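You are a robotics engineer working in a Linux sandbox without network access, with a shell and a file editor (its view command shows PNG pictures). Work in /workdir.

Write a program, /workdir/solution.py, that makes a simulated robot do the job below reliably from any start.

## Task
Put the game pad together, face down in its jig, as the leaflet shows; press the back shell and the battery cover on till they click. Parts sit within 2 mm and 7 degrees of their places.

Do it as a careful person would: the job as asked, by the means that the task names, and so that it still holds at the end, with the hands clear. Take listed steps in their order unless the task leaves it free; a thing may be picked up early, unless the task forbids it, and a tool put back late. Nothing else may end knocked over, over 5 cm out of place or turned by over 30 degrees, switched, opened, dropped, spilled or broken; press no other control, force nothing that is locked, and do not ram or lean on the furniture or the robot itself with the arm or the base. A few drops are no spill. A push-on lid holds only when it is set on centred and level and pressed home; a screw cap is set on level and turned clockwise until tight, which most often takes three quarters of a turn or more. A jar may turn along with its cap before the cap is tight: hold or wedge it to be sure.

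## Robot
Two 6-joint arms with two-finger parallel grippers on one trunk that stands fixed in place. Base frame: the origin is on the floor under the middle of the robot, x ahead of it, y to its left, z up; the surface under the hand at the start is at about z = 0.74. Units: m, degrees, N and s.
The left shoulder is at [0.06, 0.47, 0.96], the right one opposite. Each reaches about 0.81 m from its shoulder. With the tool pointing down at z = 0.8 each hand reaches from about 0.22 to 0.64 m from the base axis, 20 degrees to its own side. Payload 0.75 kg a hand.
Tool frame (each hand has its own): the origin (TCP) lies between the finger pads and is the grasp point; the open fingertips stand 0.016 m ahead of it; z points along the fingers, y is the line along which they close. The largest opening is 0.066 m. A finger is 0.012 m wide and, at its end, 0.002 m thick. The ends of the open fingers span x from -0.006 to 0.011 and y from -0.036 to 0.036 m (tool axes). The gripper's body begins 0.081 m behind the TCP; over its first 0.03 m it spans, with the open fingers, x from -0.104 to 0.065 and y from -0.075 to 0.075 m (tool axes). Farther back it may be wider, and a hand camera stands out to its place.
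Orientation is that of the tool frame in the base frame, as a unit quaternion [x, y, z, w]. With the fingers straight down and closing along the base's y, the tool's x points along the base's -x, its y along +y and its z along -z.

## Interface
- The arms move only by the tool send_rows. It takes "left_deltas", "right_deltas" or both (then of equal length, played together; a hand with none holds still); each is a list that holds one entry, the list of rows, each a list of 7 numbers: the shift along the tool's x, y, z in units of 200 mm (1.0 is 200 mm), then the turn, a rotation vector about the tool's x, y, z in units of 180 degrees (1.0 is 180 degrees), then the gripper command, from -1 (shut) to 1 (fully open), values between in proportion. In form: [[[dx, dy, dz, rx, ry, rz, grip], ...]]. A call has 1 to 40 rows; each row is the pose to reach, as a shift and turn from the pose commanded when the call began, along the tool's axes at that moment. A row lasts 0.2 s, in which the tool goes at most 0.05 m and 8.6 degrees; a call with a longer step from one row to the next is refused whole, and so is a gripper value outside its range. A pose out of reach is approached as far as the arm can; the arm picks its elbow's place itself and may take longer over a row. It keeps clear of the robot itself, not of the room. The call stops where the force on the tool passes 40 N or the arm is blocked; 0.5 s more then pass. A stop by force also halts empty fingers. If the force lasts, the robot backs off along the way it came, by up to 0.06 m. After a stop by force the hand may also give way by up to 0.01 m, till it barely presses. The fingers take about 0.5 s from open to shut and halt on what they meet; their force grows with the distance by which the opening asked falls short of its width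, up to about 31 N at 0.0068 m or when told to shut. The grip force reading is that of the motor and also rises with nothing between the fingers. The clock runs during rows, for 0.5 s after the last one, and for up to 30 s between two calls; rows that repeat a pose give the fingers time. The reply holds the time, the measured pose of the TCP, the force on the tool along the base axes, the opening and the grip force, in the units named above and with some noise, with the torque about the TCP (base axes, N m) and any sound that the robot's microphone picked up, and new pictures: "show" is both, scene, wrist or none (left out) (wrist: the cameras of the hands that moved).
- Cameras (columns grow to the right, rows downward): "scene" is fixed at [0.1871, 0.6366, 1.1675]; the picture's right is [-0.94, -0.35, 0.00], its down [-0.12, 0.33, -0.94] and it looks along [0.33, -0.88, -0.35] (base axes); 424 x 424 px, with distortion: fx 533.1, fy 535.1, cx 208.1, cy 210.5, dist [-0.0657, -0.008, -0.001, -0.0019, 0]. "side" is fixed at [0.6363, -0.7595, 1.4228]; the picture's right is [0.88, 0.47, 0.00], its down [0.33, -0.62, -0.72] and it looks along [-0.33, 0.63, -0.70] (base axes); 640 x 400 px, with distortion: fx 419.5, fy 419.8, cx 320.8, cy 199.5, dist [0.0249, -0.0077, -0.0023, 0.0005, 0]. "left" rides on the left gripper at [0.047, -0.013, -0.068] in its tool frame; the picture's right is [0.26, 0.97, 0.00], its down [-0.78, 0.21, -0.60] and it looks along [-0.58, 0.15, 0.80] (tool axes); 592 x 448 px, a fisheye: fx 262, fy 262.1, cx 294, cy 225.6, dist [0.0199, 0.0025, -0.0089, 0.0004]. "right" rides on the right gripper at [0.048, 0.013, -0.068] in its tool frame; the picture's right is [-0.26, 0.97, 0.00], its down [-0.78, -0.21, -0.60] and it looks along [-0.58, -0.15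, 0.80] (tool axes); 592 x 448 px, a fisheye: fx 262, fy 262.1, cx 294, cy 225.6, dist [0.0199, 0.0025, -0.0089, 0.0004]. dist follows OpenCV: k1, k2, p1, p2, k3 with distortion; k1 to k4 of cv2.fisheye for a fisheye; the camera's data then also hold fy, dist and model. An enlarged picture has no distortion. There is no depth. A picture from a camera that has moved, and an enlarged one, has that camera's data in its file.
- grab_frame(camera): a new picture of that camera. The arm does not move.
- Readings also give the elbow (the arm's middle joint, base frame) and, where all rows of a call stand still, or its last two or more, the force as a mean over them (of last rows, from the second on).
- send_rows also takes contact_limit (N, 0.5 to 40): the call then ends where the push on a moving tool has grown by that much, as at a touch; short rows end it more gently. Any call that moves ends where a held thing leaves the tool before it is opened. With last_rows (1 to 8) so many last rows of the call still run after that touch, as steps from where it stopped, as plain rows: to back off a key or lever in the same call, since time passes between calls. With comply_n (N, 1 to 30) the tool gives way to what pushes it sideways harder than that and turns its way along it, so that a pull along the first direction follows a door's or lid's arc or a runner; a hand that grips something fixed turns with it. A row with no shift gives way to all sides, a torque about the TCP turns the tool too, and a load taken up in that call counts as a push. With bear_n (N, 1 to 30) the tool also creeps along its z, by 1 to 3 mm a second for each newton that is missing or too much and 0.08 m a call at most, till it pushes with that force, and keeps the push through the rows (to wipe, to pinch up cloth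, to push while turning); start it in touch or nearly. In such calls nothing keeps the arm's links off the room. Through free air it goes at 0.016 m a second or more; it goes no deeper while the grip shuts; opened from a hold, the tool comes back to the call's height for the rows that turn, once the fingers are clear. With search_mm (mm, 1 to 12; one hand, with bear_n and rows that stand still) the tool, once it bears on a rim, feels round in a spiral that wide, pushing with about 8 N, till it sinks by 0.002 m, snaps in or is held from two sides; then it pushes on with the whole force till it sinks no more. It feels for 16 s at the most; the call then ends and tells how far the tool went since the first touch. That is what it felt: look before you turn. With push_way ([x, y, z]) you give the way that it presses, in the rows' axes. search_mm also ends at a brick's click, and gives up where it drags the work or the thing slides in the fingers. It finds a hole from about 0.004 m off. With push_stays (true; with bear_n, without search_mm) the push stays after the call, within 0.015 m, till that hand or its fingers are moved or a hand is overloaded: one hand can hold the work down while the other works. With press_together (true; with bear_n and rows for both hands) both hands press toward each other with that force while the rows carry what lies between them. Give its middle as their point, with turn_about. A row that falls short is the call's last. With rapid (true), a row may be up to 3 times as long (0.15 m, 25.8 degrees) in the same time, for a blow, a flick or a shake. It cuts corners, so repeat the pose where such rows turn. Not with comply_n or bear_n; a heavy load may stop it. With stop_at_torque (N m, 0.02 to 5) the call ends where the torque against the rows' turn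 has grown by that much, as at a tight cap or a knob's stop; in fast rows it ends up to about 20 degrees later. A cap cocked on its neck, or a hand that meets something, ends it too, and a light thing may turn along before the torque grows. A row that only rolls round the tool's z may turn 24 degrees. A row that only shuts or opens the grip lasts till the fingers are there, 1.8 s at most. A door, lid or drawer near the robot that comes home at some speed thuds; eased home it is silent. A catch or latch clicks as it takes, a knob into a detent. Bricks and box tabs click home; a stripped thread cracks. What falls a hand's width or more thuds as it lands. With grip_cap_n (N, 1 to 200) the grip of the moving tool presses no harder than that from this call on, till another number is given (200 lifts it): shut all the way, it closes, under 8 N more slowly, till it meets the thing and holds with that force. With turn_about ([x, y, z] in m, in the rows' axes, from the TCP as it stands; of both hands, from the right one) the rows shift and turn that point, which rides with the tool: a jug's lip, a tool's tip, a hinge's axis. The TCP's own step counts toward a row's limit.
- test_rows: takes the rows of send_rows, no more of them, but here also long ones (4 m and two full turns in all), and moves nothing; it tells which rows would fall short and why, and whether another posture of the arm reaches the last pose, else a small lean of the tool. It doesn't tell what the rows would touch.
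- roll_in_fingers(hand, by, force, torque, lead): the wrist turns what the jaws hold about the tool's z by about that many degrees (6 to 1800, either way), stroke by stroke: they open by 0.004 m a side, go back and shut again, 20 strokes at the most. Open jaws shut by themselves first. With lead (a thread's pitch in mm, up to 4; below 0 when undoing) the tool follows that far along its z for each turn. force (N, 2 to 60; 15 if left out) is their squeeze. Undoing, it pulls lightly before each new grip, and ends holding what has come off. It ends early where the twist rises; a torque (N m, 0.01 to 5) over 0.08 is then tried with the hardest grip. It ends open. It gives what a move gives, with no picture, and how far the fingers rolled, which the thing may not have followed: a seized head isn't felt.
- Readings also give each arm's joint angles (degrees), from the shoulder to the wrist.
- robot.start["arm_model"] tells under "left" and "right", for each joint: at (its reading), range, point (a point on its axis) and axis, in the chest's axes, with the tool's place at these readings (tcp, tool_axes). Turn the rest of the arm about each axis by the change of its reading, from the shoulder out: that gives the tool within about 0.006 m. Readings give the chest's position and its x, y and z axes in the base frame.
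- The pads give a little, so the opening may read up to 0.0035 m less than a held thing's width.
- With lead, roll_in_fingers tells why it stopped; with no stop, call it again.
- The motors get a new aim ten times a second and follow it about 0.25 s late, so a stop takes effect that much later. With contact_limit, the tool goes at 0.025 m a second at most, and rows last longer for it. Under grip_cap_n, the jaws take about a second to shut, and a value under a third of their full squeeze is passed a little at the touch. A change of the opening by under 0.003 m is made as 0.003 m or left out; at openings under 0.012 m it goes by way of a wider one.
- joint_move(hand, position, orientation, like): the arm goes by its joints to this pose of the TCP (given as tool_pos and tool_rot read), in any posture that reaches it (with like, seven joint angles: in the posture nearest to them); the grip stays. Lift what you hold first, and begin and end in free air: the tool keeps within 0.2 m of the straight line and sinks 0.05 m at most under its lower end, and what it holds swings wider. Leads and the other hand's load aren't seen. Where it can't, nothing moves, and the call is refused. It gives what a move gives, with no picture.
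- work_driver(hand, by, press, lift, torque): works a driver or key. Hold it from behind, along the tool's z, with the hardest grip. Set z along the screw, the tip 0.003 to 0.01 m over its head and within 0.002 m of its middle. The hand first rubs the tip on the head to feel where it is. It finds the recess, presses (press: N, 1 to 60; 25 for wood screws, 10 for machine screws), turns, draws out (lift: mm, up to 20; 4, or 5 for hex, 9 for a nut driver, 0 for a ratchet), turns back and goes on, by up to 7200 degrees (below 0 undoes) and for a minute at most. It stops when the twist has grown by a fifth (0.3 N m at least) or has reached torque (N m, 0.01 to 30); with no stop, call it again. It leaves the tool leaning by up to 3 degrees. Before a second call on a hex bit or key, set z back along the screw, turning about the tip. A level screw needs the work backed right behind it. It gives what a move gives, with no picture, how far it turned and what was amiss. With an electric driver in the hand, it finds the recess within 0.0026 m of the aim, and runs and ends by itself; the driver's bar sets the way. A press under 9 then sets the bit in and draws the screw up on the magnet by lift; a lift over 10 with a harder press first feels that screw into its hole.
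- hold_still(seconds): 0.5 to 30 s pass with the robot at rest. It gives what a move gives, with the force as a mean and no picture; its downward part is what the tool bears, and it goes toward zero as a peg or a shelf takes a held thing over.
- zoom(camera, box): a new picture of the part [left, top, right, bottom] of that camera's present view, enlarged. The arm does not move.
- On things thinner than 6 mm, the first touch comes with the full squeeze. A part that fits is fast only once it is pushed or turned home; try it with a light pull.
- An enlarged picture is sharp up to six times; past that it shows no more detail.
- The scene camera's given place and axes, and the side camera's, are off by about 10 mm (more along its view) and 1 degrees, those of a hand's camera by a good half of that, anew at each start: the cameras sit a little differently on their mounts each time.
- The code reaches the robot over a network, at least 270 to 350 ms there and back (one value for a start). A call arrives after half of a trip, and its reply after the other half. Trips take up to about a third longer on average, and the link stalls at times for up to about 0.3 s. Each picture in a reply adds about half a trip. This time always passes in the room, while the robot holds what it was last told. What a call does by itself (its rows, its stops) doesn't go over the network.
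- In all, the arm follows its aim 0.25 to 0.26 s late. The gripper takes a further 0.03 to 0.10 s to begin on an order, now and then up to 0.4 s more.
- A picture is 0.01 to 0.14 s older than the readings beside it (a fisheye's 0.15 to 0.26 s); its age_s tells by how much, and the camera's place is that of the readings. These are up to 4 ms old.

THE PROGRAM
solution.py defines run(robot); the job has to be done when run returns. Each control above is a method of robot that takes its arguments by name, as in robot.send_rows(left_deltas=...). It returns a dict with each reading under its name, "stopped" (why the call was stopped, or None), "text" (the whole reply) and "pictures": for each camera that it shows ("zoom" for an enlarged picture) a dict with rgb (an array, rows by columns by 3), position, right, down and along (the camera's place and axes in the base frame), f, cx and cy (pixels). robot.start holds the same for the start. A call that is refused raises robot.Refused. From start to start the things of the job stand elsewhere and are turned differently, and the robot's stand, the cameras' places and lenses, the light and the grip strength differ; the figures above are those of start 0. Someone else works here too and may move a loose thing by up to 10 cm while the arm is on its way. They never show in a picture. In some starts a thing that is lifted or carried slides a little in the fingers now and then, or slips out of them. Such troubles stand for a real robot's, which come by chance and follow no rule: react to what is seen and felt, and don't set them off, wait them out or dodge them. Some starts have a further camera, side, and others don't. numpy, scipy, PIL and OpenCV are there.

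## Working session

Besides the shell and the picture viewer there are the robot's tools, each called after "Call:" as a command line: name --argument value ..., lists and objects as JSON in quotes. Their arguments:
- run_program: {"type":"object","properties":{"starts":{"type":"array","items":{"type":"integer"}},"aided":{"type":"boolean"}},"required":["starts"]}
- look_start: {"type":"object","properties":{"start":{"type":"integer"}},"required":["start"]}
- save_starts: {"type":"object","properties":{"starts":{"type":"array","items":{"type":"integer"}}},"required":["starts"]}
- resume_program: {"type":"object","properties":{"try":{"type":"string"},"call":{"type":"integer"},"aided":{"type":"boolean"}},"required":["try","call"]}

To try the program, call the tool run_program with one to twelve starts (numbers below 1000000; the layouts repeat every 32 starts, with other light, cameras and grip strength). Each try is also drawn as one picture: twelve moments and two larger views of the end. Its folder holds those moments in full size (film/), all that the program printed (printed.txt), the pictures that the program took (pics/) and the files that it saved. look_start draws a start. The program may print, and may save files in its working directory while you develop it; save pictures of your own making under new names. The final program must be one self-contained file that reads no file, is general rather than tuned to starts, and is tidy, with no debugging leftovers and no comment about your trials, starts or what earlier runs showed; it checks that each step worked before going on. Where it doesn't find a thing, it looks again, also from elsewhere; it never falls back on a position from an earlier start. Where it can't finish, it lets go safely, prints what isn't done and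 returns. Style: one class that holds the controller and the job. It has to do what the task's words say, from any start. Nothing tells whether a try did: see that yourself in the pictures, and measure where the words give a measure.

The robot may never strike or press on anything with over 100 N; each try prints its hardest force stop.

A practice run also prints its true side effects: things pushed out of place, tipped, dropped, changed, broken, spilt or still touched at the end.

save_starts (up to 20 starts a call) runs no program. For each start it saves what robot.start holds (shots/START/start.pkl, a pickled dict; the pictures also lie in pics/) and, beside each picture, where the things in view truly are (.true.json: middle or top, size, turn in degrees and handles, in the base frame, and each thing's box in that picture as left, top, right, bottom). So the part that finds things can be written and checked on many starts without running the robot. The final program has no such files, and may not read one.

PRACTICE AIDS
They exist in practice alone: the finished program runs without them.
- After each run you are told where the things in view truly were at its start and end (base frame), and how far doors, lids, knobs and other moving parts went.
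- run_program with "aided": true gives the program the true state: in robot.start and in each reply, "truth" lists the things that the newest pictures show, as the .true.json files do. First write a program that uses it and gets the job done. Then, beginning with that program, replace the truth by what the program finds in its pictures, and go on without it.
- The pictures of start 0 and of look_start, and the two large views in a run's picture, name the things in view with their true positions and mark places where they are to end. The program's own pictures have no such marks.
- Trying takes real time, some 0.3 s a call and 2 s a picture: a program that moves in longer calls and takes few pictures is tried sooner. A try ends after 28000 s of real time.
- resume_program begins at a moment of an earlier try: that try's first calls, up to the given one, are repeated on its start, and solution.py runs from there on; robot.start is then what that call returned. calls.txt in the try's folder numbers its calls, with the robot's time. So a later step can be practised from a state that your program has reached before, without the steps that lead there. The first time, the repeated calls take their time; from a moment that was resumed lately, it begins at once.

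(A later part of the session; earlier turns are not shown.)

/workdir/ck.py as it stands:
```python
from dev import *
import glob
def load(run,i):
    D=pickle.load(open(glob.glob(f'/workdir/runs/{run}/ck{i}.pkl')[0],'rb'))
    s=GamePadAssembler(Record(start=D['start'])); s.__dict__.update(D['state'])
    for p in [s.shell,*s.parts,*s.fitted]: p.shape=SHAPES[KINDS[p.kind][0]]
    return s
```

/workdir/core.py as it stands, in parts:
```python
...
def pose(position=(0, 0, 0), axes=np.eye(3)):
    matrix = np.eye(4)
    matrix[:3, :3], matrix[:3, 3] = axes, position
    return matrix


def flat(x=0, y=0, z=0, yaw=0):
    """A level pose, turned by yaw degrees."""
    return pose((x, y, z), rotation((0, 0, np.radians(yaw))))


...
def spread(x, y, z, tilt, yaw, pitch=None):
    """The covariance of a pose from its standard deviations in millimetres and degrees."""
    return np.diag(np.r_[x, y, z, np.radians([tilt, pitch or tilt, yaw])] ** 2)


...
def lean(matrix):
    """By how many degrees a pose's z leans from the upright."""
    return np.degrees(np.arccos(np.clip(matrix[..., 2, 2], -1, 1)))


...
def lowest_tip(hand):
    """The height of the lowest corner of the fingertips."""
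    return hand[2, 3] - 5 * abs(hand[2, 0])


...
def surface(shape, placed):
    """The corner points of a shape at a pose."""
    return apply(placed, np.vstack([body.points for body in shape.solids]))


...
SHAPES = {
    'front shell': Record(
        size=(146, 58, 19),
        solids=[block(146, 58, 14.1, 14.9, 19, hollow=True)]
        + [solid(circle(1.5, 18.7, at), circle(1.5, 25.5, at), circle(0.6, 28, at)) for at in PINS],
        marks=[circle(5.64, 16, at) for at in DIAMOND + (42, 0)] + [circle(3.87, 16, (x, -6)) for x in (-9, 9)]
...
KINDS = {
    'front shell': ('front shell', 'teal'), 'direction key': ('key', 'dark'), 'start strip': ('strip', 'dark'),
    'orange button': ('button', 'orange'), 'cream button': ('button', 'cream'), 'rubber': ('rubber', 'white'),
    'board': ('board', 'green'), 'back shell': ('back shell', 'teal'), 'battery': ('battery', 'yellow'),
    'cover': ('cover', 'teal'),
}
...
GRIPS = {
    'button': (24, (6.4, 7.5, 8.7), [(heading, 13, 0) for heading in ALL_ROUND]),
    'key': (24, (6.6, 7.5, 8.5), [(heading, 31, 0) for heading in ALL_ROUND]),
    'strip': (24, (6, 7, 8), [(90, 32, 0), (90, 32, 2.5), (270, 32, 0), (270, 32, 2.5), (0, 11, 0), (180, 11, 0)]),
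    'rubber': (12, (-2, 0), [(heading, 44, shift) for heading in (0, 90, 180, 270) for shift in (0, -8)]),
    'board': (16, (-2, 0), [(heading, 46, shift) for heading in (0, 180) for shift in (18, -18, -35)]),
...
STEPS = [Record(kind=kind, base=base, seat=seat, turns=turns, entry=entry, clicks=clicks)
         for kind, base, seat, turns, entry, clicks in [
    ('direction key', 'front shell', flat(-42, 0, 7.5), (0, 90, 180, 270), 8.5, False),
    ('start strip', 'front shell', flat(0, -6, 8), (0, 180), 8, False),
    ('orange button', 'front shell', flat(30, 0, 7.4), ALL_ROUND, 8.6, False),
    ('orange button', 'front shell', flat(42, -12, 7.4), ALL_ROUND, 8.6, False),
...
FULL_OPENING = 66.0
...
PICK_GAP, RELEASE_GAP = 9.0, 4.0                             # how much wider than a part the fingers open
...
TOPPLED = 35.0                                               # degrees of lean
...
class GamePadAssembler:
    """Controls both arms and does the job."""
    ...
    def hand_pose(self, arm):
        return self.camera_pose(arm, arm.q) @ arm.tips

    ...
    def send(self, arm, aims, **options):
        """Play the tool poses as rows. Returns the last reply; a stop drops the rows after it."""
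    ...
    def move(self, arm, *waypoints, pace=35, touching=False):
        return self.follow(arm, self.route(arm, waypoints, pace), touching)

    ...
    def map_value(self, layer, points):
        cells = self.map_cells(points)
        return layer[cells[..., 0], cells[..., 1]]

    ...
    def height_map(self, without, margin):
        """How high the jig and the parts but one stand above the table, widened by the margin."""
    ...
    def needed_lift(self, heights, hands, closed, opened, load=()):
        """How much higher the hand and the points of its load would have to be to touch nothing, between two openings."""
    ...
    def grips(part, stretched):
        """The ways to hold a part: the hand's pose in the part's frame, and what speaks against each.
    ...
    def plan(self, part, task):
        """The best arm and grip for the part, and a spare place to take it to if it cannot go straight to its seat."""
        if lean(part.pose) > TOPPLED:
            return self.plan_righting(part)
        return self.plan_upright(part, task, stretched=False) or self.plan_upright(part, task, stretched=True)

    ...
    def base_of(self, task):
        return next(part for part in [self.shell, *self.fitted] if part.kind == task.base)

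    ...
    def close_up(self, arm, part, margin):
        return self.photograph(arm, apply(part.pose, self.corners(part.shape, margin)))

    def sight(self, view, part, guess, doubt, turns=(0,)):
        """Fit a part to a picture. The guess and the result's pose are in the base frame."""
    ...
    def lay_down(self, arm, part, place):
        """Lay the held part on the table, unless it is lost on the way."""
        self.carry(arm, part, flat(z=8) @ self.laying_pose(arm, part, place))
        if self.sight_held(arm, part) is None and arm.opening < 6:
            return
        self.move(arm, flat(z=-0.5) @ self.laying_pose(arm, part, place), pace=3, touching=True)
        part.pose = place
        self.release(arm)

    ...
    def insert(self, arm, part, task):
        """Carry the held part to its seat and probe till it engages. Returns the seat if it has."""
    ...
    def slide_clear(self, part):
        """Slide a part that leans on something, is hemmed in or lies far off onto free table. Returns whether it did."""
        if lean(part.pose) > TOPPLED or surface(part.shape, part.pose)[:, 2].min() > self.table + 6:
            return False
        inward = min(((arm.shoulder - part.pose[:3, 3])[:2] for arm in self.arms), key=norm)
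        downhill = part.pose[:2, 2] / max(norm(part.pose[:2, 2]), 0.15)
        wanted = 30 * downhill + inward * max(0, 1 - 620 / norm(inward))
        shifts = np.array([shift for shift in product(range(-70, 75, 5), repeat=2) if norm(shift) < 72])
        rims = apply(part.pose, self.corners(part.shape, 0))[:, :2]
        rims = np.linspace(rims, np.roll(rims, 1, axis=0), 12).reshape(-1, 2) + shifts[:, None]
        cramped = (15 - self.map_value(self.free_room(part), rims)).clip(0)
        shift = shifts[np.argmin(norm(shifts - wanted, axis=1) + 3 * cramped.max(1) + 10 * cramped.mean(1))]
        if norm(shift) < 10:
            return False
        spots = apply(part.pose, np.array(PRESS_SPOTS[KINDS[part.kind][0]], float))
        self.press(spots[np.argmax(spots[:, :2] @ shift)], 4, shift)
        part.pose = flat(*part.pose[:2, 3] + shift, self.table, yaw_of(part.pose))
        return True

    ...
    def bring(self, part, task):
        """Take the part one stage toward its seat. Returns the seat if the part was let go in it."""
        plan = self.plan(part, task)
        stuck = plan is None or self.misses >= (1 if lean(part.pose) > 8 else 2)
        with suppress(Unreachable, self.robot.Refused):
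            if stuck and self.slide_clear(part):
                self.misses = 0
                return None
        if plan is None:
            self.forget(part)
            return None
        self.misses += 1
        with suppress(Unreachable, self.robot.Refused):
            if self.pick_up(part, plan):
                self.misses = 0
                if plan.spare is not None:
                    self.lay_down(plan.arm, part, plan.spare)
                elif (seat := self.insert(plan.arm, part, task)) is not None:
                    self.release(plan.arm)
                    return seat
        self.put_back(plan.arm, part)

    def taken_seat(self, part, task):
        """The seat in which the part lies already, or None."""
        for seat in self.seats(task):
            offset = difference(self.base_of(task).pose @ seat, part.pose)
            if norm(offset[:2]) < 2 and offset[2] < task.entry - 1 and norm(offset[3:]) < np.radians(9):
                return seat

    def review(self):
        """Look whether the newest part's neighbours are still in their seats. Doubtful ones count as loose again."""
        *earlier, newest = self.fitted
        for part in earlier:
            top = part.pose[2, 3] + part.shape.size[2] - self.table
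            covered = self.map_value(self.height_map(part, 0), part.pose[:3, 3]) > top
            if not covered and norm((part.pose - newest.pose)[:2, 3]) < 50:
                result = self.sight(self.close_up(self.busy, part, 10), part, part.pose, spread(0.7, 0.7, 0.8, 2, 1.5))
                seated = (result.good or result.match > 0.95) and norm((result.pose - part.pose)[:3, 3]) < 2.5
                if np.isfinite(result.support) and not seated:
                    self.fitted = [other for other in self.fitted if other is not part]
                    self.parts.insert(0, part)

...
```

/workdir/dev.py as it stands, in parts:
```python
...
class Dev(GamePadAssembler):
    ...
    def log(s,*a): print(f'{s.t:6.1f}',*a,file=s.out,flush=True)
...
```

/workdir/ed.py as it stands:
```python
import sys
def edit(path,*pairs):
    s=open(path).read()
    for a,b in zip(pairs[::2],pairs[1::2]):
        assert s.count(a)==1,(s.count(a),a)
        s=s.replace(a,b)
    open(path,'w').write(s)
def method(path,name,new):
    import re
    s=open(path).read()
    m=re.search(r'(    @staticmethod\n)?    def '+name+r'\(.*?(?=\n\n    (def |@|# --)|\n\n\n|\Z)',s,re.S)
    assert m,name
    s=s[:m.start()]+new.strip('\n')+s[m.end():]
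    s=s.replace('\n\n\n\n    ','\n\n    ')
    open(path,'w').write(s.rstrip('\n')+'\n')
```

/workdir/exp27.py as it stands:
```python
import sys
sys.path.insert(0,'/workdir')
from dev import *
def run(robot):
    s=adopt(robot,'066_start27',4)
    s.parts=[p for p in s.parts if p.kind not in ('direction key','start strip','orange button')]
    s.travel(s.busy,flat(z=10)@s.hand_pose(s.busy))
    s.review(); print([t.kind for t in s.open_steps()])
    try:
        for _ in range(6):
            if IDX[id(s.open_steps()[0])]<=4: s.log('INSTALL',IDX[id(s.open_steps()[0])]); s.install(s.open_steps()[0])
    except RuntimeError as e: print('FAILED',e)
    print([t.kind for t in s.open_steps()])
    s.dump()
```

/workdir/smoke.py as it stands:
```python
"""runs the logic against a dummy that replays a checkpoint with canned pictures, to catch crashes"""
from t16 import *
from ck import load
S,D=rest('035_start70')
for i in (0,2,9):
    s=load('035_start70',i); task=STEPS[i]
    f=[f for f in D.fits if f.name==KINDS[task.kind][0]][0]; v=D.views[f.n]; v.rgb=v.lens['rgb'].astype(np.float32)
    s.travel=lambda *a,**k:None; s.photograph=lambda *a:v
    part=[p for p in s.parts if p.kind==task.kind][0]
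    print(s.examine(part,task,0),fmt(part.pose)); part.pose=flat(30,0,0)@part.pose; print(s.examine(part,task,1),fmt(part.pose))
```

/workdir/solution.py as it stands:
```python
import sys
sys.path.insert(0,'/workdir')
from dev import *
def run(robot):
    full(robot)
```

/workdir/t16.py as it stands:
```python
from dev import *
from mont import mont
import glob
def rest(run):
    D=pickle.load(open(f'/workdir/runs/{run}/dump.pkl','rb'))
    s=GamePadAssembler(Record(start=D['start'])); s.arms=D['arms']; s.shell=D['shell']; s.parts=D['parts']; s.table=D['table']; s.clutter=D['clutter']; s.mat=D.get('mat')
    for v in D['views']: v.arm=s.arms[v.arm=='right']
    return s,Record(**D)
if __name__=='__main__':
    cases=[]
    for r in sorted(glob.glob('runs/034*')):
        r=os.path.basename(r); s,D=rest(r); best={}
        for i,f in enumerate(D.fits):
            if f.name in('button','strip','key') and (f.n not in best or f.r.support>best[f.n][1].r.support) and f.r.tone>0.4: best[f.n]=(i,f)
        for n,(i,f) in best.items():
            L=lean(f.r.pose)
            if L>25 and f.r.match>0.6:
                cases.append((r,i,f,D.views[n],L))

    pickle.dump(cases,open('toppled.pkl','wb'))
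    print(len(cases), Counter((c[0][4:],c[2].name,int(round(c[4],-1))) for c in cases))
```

View /workdir/pics/m1.png

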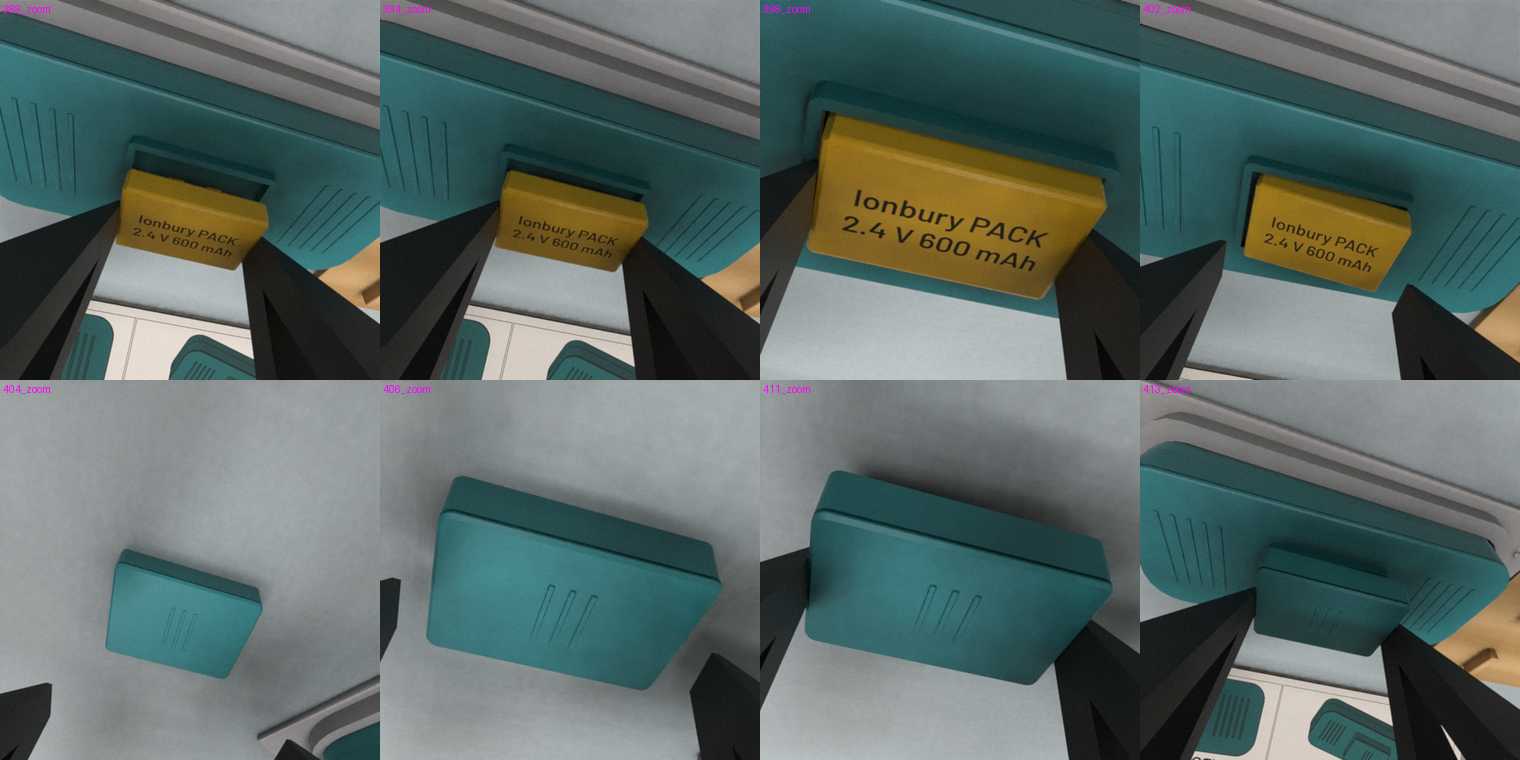

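```bash
cd /workdir && grep -n "release(\|RELEASE_GAP" core.py | cut -c1-140 && python - <<'EOF'
from ed import *
p='core.py'
method(p,'release','''
    def release(self, arm, part=None):
        """Let go and rise. The fingers open as widely as the room allows, so as not to drag the part up."""
        hand, heights = self.hand_pose(arm), self.height_map(part, 2)
        limit = max(self.needed_lift(self.height_map(part, 0), hand, arm.width, arm.width), -1) + 0.1
        opening, widest = (min(arm.width + gap, FULL_OPENING) for gap in (RELEASE_GAP, 3.5 * RELEASE_GAP))
        while opening < widest and self.needed_lift(heights, hand, arm.width, opening + 1) < limit:
            opening += 1
        arm.grip = min(opening, widest)
        self.send(arm, [arm.aim] * 4)
        self.move(arm, flat(z=22) @ self.hand_pose(arm), pace=6)
''')
method(p,'review','''
    def review(self):
        """Look whether a finger has levered out a button beside the newest part. Such a one counts as loose again."""
        *earlier, newest = self.fitted
        for part in earlier:
            if part.shape is SHAPES['button'] is newest.shape:
                result = self.sight(self.close_up(self.busy, part, 10), part, part.pose, spread(0.7, 0.7, 0.8, 2, 1.5))
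                if np.isfinite(result.support) and not (result.good and norm((result.pose - part.pose)[:3, 3]) < 3):
                    self.fitted = [other for other in self.fitted if other is not part]
                    self.parts.insert(0, part)
''')
edit(p,"""        part.pose = place
        self.release(arm)""","""        part.pose = place
        self.release(arm, part)""",
"self.release(plan.arm)","self.release(plan.arm, part)",
"if norm(offset[:2]) < 2 and offset[2]","if norm(offset[:2]) < 3.5 and offset[2]",
"""        if lean(part.pose) > TOPPLED or surface(part.shape, part.pose)[:, 2].min() > self.table + 6:
            return False
""","""        on_jig = self.map_value(self.height_map(part, 0), part.pose[:3, 3]) > 10
        if on_jig or lean(part.pose) > TOPPLED or surface(part.shape, part.pose)[:, 2].min() > self.table + 6:
            return False
""")
open('dev.py','a').write('''
def _release(s,arm,part=None):
    h=s.hand_pose(arm); GamePadAssembler.release(s,arm,part); s.log('RELEASE gap',round(arm.grip-arm.width,1),'tip',round(lowest_tip(h)-s.table,1),'opening',round(arm.opening,1))
Dev.release=_release
''')
EOF
python smoke.py | tail -1; awk 'length>125' core.py; cp exp27.py solution.py
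```

```text
273:PICK_GAP, RELEASE_GAP = 9.0, 4.0                             # how much wider than a part the fingers open
1117:        put_costs = self.crowding(part, puts, widths, RELEASE_GAP, task.entry - 2.5)
1165:        put_costs = self.crowding(part, puts, widths.max(), RELEASE_GAP, 0)
1191:        costs = self.crowding(part, hands, arm.width, RELEASE_GAP, task.entry - 2) + self.strain(arm, hands, LEEWAY - 2)
1472:    def release(self, arm):
1473:        arm.grip = min(arm.width + RELEASE_GAP, FULL_OPENING)
1493:        self.release(arm)
1503:            costs = (self.strain(arm, hands, LEEWAY - 2) + self.crowding(part, hands, arm.width, RELEASE_GAP, 20)
1524:            opened = min(arm.width + RELEASE_GAP, FULL_OPENING)
1636:                    self.release(plan.arm)
1698:                self.release(arm)
True [489.6 -282.8 739.4 y151.7 t0.1]
```

Call:
resume_program --try "065_start27" --call 155

```text
start 27: the program ran to its end; ended at 761 s after 102 calls; force stops 0; side effects: none; picture: runs/079_start27/film.png
truly, at the start (base frame, m): orange pad button middle [0.62, 0.107, 0.746], turned 65.0 degrees; cream pad button middle [0.446, 0.021, 0.746], turned -4.0 degrees; cream pad button middle [0.369, -0.144, 0.746], turned -55.0 degrees; orange pad button middle [0.605, -0.115, 0.746], turned 97.0 degrees; direction key middle [0.426, -0.063, 0.746], turned 175.0 degrees; start key strip middle [0.355, 0.126, 0.745], turned 67.0 degrees; contact rubber middle [0.464, 0.276, 0.756], turned -113.0 degrees; contact rubber middle [0.435, 0.205, 0.756], turned -113.0 degrees; pad circuit board middle [0.505, 0.217, 0.758], turned -113.0 degrees; battery pack middle [0.458, -0.157, 0.744], turned 41.0 degrees; back shell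 middle [0.577, -0.219, 0.749], turned -75.0 degrees; battery cover middle [0.622, -0.045, 0.746], turned 153.0 degrees; ribbed rest middle [0.478, 0.229, 0.747], turned -113.0 degrees; front shell middle [0.525, 0.0, 0.759], turned -90.0 degrees; polish bottle middle [0.35, -0.382, 0.776], turned -95.0 degrees; alcohol bottle middle [0.425, -0.382, 0.783], turned -80.0 degrees
truly, at the end (base frame, m): orange pad button middle [0.513, -0.042, 0.753], turned 50.0 degrees; cream pad button middle [0.446, 0.021, 0.746], turned -4.0 degrees; cream pad button middle [0.537, -0.042, 0.753], turned 11.0 degrees; orange pad button middle [0.525, -0.03, 0.753], turned 73.0 degrees; direction key middle [0.525, 0.042, 0.753], turned 180.0 degrees; start key strip middle [0.519, 0.0, 0.753], turned 90.0 degrees; contact rubber middle [0.464, 0.276, 0.756], turned -113.0 degrees; contact rubber middle [0.435, 0.205, 0.756], turned -113.0 degrees; pad circuit board middle [0.505, 0.217, 0.758], turned -113.0 degrees; battery pack middle [0.458, -0.157, 0.744], turned 41.0 degrees; back shell middle [0.577, -0.219, 0.749], turned -75.0 degrees; battery cover middle [0.622, -0.045, 0.746], turned 153.0 degrees; front shell middle [0.525, 0.0, 0.759], turned -90.0 degrees; leaflet middle [0.774, -0.002, 0.873], turned -91.0 degrees; yellow lead middle [0.422, 0.481, 0.743]; ribbed rest middle [0.478, 0.229, 0.747], turned -113.0 degrees
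['orange button', 'cream button', 'cream button', 'rubber', 'rubber', 'board', 'back shell', 'battery', 'cover']
['cream button', 'rubber', 'rubber', 'board', 'back shell', 'battery', 'cover']
```

```bash
cd /workdir && grep -vE "  mv|  cr" runs/079_start27/log.txt | cut -c1-130 | awk 'NR<=2 || /PLAN|REVIEW|INSTALL|SEATING|INSERT|PRESS|EXAMINE|RELEASE|PICK_UP|UNKNOWN|TEXT/' | head -60; python - <<'EOF'
from ck import *
import core
# what release gap would be chosen in typical seats
s=load('078_start94',11)[0] if isinstance(load('078_start94',11),tuple) else load('078_start94',11)
fitted=s.fitted
for i,t in enumerate(STEPS):
    s.fitted=fitted[:i]; s.parts=[]
    part=Record(kind=t.kind,shape=SHAPES[KINDS[t.kind][0]],colour=KINDS[t.kind][1],pose=s.base_of(t).pose@t.seat)
    out=[]
    for g in s.grips(part,False):
        if abs(180-lean(g.hand)-20)>1 or g.level!=GRIPS[KINDS[t.kind][0]][1][0]: continue
        goal=part.pose@g.hand; w=g.width; opened=min(w+4,66)
        tight,roomy=(s.needed_lift(s.height_map(part,m),goal,w,opened) for m in (0,2))
        lift=max(0,tight,min(roomy,t.entry-3))
        if lift>t.entry-2: continue
        hand=flat(z=lift)@goal; H=s.height_map(part,2)
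        limit=max(s.needed_lift(s.height_map(part,0),hand,w,w),-1)+.1
        o,widest=min(w+4,66),min(w+14,66)
        while o<widest and s.needed_lift(H,hand,w,o+1)<limit: o+=1
        out.append(f'{o-w:.0f}@{lift:.0f}')
    print(t.kind,' '.join(out[:14]))
EOF
```

```text
 385.9 fit0 v0 button m0.67 t0.53 d [-0.94  0.38 -0.19] [ 1.32  0.52 -0.27]
 385.9 REVIEW ['orange button']
 385.9 INSTALL 2
 385.9 PLAN orange button [524.2 -29.0 748.9 y-89.5 t0.0] right c10.9 w13 l7.5 tilt35 off [-2.  3.] 
 401.7 EXAMINE False [524.2 -29.0 748.9 y-89.5 t0.0]
 428.9 UNKNOWN_PARTS orange b[524 -29 758]4.0 orange b[339 221 742]6.7
 432.7 EXAMINE False [524.5 -28.6 757.5 y45.0 t0.0]
 432.7 PLAN orange button [338.8 221.1 741.5 y-45.0 t0.0] left c12.5 w13 l6.4 tilt40 off [1. 4.] 
 469.6 EXAMINE False [338.8 221.1 741.5 y-45.0 t0.0]
 489.8 UNKNOWN_PARTS orange b[416 179 753]4.3 orange b[525 -28 758]4.4 orange b[ 353 -219  742]6.0 orange b[ 403 -107  742]6.3 ora
 489.8 PLAN orange button [415.8 179.3 753.0 y-45.0 t0.0] left c12.4 w13 l6.4 tilt40 off [ 2. -3.] 
 502.3 EXAMINE False [415.8 179.3 753.0 y-45.0 t0.0]
 545.6 EXAMINE True [528.2 -21.6 763.5 y152.9 t106.5]
 545.6 PLAN orange button [528.2 -21.6 763.5 y152.9 t106.5] right c52.3 w13 lNone tilt77 off [-0.  1.] spare [406.7 -174.3 746.3 y
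 579.6 PICK_UP True
 594.3 RELEASE gap 14.0 tip 6.2 opening 26.5
 599.4 EXAMINE True [407.5 -175.1 746.4 y-149.7 t81.2]
 599.4 PLAN orange button [407.5 -175.1 746.4 y-149.7 t81.2] right c2.0 w13 lNone tilt41 off [0. 1.] spare [351.2 -219.3 741.6 y12
 619.9 PICK_UP True
 638.5 RELEASE gap 14.0 tip 5.3 opening 26.8
 638.5 PLAN orange button [351.2 -219.3 741.6 y120.1 t1.2] right c7.0 w13 l6.4 tilt35 off [ 3. -1.] 
 648.9 EXAMINE True [351.5 -219.4 741.3 y120.0 t0.7]
 648.9 PLAN orange button [351.5 -219.4 741.3 y120.0 t0.7] right c7.0 w13 l6.4 tilt35 off [ 3. -1.] 
 667.0 PICK_UP True
 685.0 INSERT True
 690.1 RELEASE gap 6.0 tip 17.2 opening 19.1
 690.1 SEATING True [-0.28  0.04 -0.24  0.02  0.08 -0.  ]
 690.1 REVIEW []
 690.1 INSTALL 4
 690.1 PLAN cream button [370.0 -144.6 741.5 y-45.0 t0.0] right c9.0 w13 l6.4 tilt30 off [-3.  1.] 
 702.3 EXAMINE True [368.4 -143.9 741.7 y-46.8 t0.3]
 702.3 PLAN cream button [368.4 -143.9 741.7 y-46.8 t0.3] right c9.0 w13 l6.4 tilt30 off [2. 2.] 
 723.5 PICK_UP True
 752.6 INSERT True
 758.0 RELEASE gap 4.0 tip 17.3 opening 16.7
 758.0 SEATING True [-0.43  0.26 -0.11  0.1   0.07 -0.1 ]
 758.0 REVIEW []
direction key 13@2 13@2 4@6 4@5 4@6 5@2 6@2 8@2 10@2 14@2 14@2 13@2 13@2 14@2
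start strip 4@4 12@2 9@2 4@3 12@2 10@2
orange button 4@2 4@4 14@2 14@2 14@2 10@2 7@2 6@2 4@2 4@6 4@2 7@2 4@2 4@2
orange button 4@3 4@5 4@5 4@5 4@4 4@4 4@3 7@2 5@2 4@3 8@2 7@2 4@3 4@3
cream button 4@3 9@2 9@2 12@2 14@2 8@2 4@3 4@5 4@5 4@5 4@5 4@3 4@3 6@2
cream button 4@5 4@5 4@5 4@5 4@4 4@3 4@3 4@5 4@5 4@5 4@5 4@3 4@4 4@4
rubber 4@2 4@2 4@6 4@4 4@2 4@2 4@6 4@5
rubber 4@2 4@2 4@6 4@5 4@2 4@2 4@6 4@4
board 14@0 14@0 4@0 14@0 4@0 4@0
back shell 8@0 8@0 8@0 8@0 8@0 8@0
battery 14@0 14@0 14@0 14@0
cover 4@0 4@0 4@0 4@0
```

```bash
cd /workdir && python - <<'EOF'
from ed import *
edit('core.py',"self.needed_lift(heights, hand, arm.width, opening + 1) < limit","self.needed_lift(heights, hand, opening + 1, opening + 1) < limit")
EOF
python - <<'EOF'
from ck import *
s=load('078_start94',11); s=s[0] if isinstance(s,tuple) else s
fitted=s.fitted
for i,t in enumerate(STEPS):
    s.fitted=fitted[:i]; s.parts=[]
    part=Record(kind=t.kind,shape=SHAPES[KINDS[t.kind][0]],colour=KINDS[t.kind][1],pose=s.base_of(t).pose@t.seat)
    out=[]
    for g in s.grips(part,False):
        if abs(180-lean(g.hand)-20)>1 or g.level!=GRIPS[KINDS[t.kind][0]][1][0]: continue
        goal=part.pose@g.hand; w=g.width; opened=min(w+4,66)
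        tight,roomy=(s.needed_lift(s.height_map(part,m),goal,w,opened) for m in (0,2))
        lift=max(0,tight,min(roomy,t.entry-3))
        if lift>t.entry-2: continue
        hand=flat(z=lift)@goal; H=s.height_map(part,2)
        limit=max(s.needed_lift(s.height_map(part,0),hand,w,w),-1)+.1
        o,widest=min(w+4,66),min(w+14,66)
        while o<widest and s.needed_lift(H,hand,o+1,o+1)<limit: o+=1
        out.append(f'{o-w:.0f}@{lift:.0f}')
    print(t.kind,' '.join(out[:14]))
EOF
sed -n '/===== 9 /,/===== 10 /p' runs/078_start59/log.txt | grep -E "PLAN|HELD|PROBE|cr |INSERT" | cut -c1-125 | head -24
```

```text
direction key 13@2 13@2 4@6 4@5 4@6 5@2 6@2 8@2 10@2 14@2 14@2 13@2 13@2 14@2
start strip 4@4 12@2 9@2 4@3 12@2 10@2
orange button 4@2 4@4 14@2 14@2 14@2 10@2 7@2 6@2 4@2 4@6 4@2 7@2 4@2 4@2
orange button 4@3 4@5 4@5 4@5 4@4 4@4 4@3 7@2 5@2 4@3 8@2 7@2 4@3 4@3
cream button 4@3 9@2 9@2 12@2 14@2 8@2 4@3 4@5 4@5 4@5 4@5 4@3 4@3 6@2
cream button 4@5 4@5 4@5 4@5 4@4 4@3 4@3 4@5 4@5 4@5 4@5 4@3 4@4 4@4
rubber 4@2 4@2 4@6 4@4 4@2 4@2 4@6 4@5
rubber 4@2 4@2 4@6 4@5 4@2 4@2 4@6 4@4
board 14@0 14@0 14@0 14@0 14@0 14@0
back shell 8@0 8@0 8@0 8@0 8@0 8@0
battery 14@0 14@0 14@0 14@0
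cover 14@0 14@0 14@0 14@0
 663.3 PLAN back shell [574.8 -219.3 741.0 y-73.9 t0.0] right c22.4 w58 l6 tilt30 off [12. -0.] 
 678.5 PLAN back shell [576.8 -217.9 739.9 y-74.3 t0.2] right c22.4 w58 l6 tilt30 off [12. -0.] 
 688.7   cr 4 [0.45 0.22 1.86] [-0.13 -0.   -0.21] 
 690.6   cr 4 [-0.26 -1.57 -0.7 ] [-0.3   0.06 -0.05] 
 692.5   cr 3 [ 0.02 -0.86 -2.09] [ 0.08 -0.2   0.04] 
 694.3 PROBE 4 [-0.5  -1.29 -1.49] [-0.08 -0.3  -0.3 ] 
 696.1 PROBE 4 [-0.33 -0.69 -1.74] [ 0.17 -0.7   0.08] 
 698.0 PROBE 4 [-0.98 -0.41 -1.  ] [ 0.27 -0.87 -0.22] 
 701.7 HELD True 57.6 chg [ 0.06 -0.14  0.3  -0.05  0.05  0.26] [221.7 47.6 7.6 y15.2 t0.9]
 710.0 HELD True 57.6 chg [ 0.21 -0.08  0.19  0.19  0.09 -0.01] [-0.5 1.1 35.1 y-0.1 t0.4]
 717.0   cr 4 [-1.69 -0.46 -1.55] [-0.05  0.05 -0.03] 
 718.8   cr 4 [-0.51  0.14 -1.07] [ 0.29 -0.13 -0.43] 
 720.5   cr 3 [-0.18  0.26 -0.89] [ 0.37 -0.18 -0.3 ] 
 722.5 PROBE 4 [1.23 0.91 2.41] [ 0.41 -0.33 -0.15] 
 724.6 HELD True 57.6 chg [-0.06  0.01  0.11  0.17 -0.08 -0.09] [-1.3 1.1 30.4 y0.1 t0.3]
 731.9   cr 4 [-0.33 -0.07  2.48] [-0.17  0.07 -0.02] 
 733.7   cr 4 [-1.68 -0.91 -2.72] [-0.22  0.04  0.24] 
 735.9   cr 4 [-1.15 -0.85 -3.05] [-0.01 -0.19  0.12] 
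 737.9 PROBE 4 [-0.42 -0.79  0.67] [ 0.32 -0.51 -0.08] 
 739.5   cr 3 [-1.18 -0.3  -1.05] [ 0.27 -0.77 -0.04] 
 741.4   cr 3 [-0.69 -1.35 -2.22] [ 0.51 -0.4  -0.29] 
 743.2 PROBE 4 [ 0.29  0.02 -0.65] [ 0.73 -0.73 -0.54] 
 746.7 PROBE 4 [ 0.17 -0.28  0.12] [ 0.62 -0.6   0.05] stir2.5 [1.6  1.18]
 748.4 HELD True 57.6 chg [-0.14  0.03 -0.2  -0.27 -0.05  0.18] [-0.2 0.3 20.8 y-0.2 t0.3]
```

```bash
cd /workdir && cp plain.py solution.py && cat plain.py && python smoke.py && awk 'length>125' core.py | wc -l && wc -l core.py && cat sm.sh && ls runs | tail -5
```

```text
import sys
sys.path.insert(0,'/workdir')
from dev import *
def run(robot):
    full(robot)
True [343.3 38.1 739.6 y-112.5 t0.1]
False [373.3 38.1 739.6 y-112.5 t0.1]
True [290.4 -107.7 740.1 y-44.4 t0.2]
False [320.4 -107.7 740.1 y-44.4 t0.2]
True [489.6 -282.7 739.5 y-28.3 t0.0]
True [489.6 -282.8 739.4 y151.7 t0.1]
0
1725 core.py
for r in runs/$1*; do echo -n "#### $r $(tail -1 $r/printed.txt | cut -c1-100)"; sed -n '/=====/,$p' $r/log.txt | grep -v "stops so far: ., the hardest at .. N'.$" | grep -E "=====|False|TEXT|PRESS|SEARCH_POSE|spare|none|None|SEATING|PROBE" | awk '/=====/{printf " |%s ",substr($4,1,4);r=0;next} /PROBE.*stir/{printf "s";next} /PROBE/{printf "p";next} /heard: snap/{printf "*";next} /PRESS/{printf ($4=="None"?"t":"P");next} /spare/{if(!r)printf "R";r=1;next} /SEATING True/{printf ".";next} {printf " <%s>",substr($0,1,70)}' | tr -s ' '; echo; done
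078_start59
078_start62
078_start91
078_start94
079_start27
```

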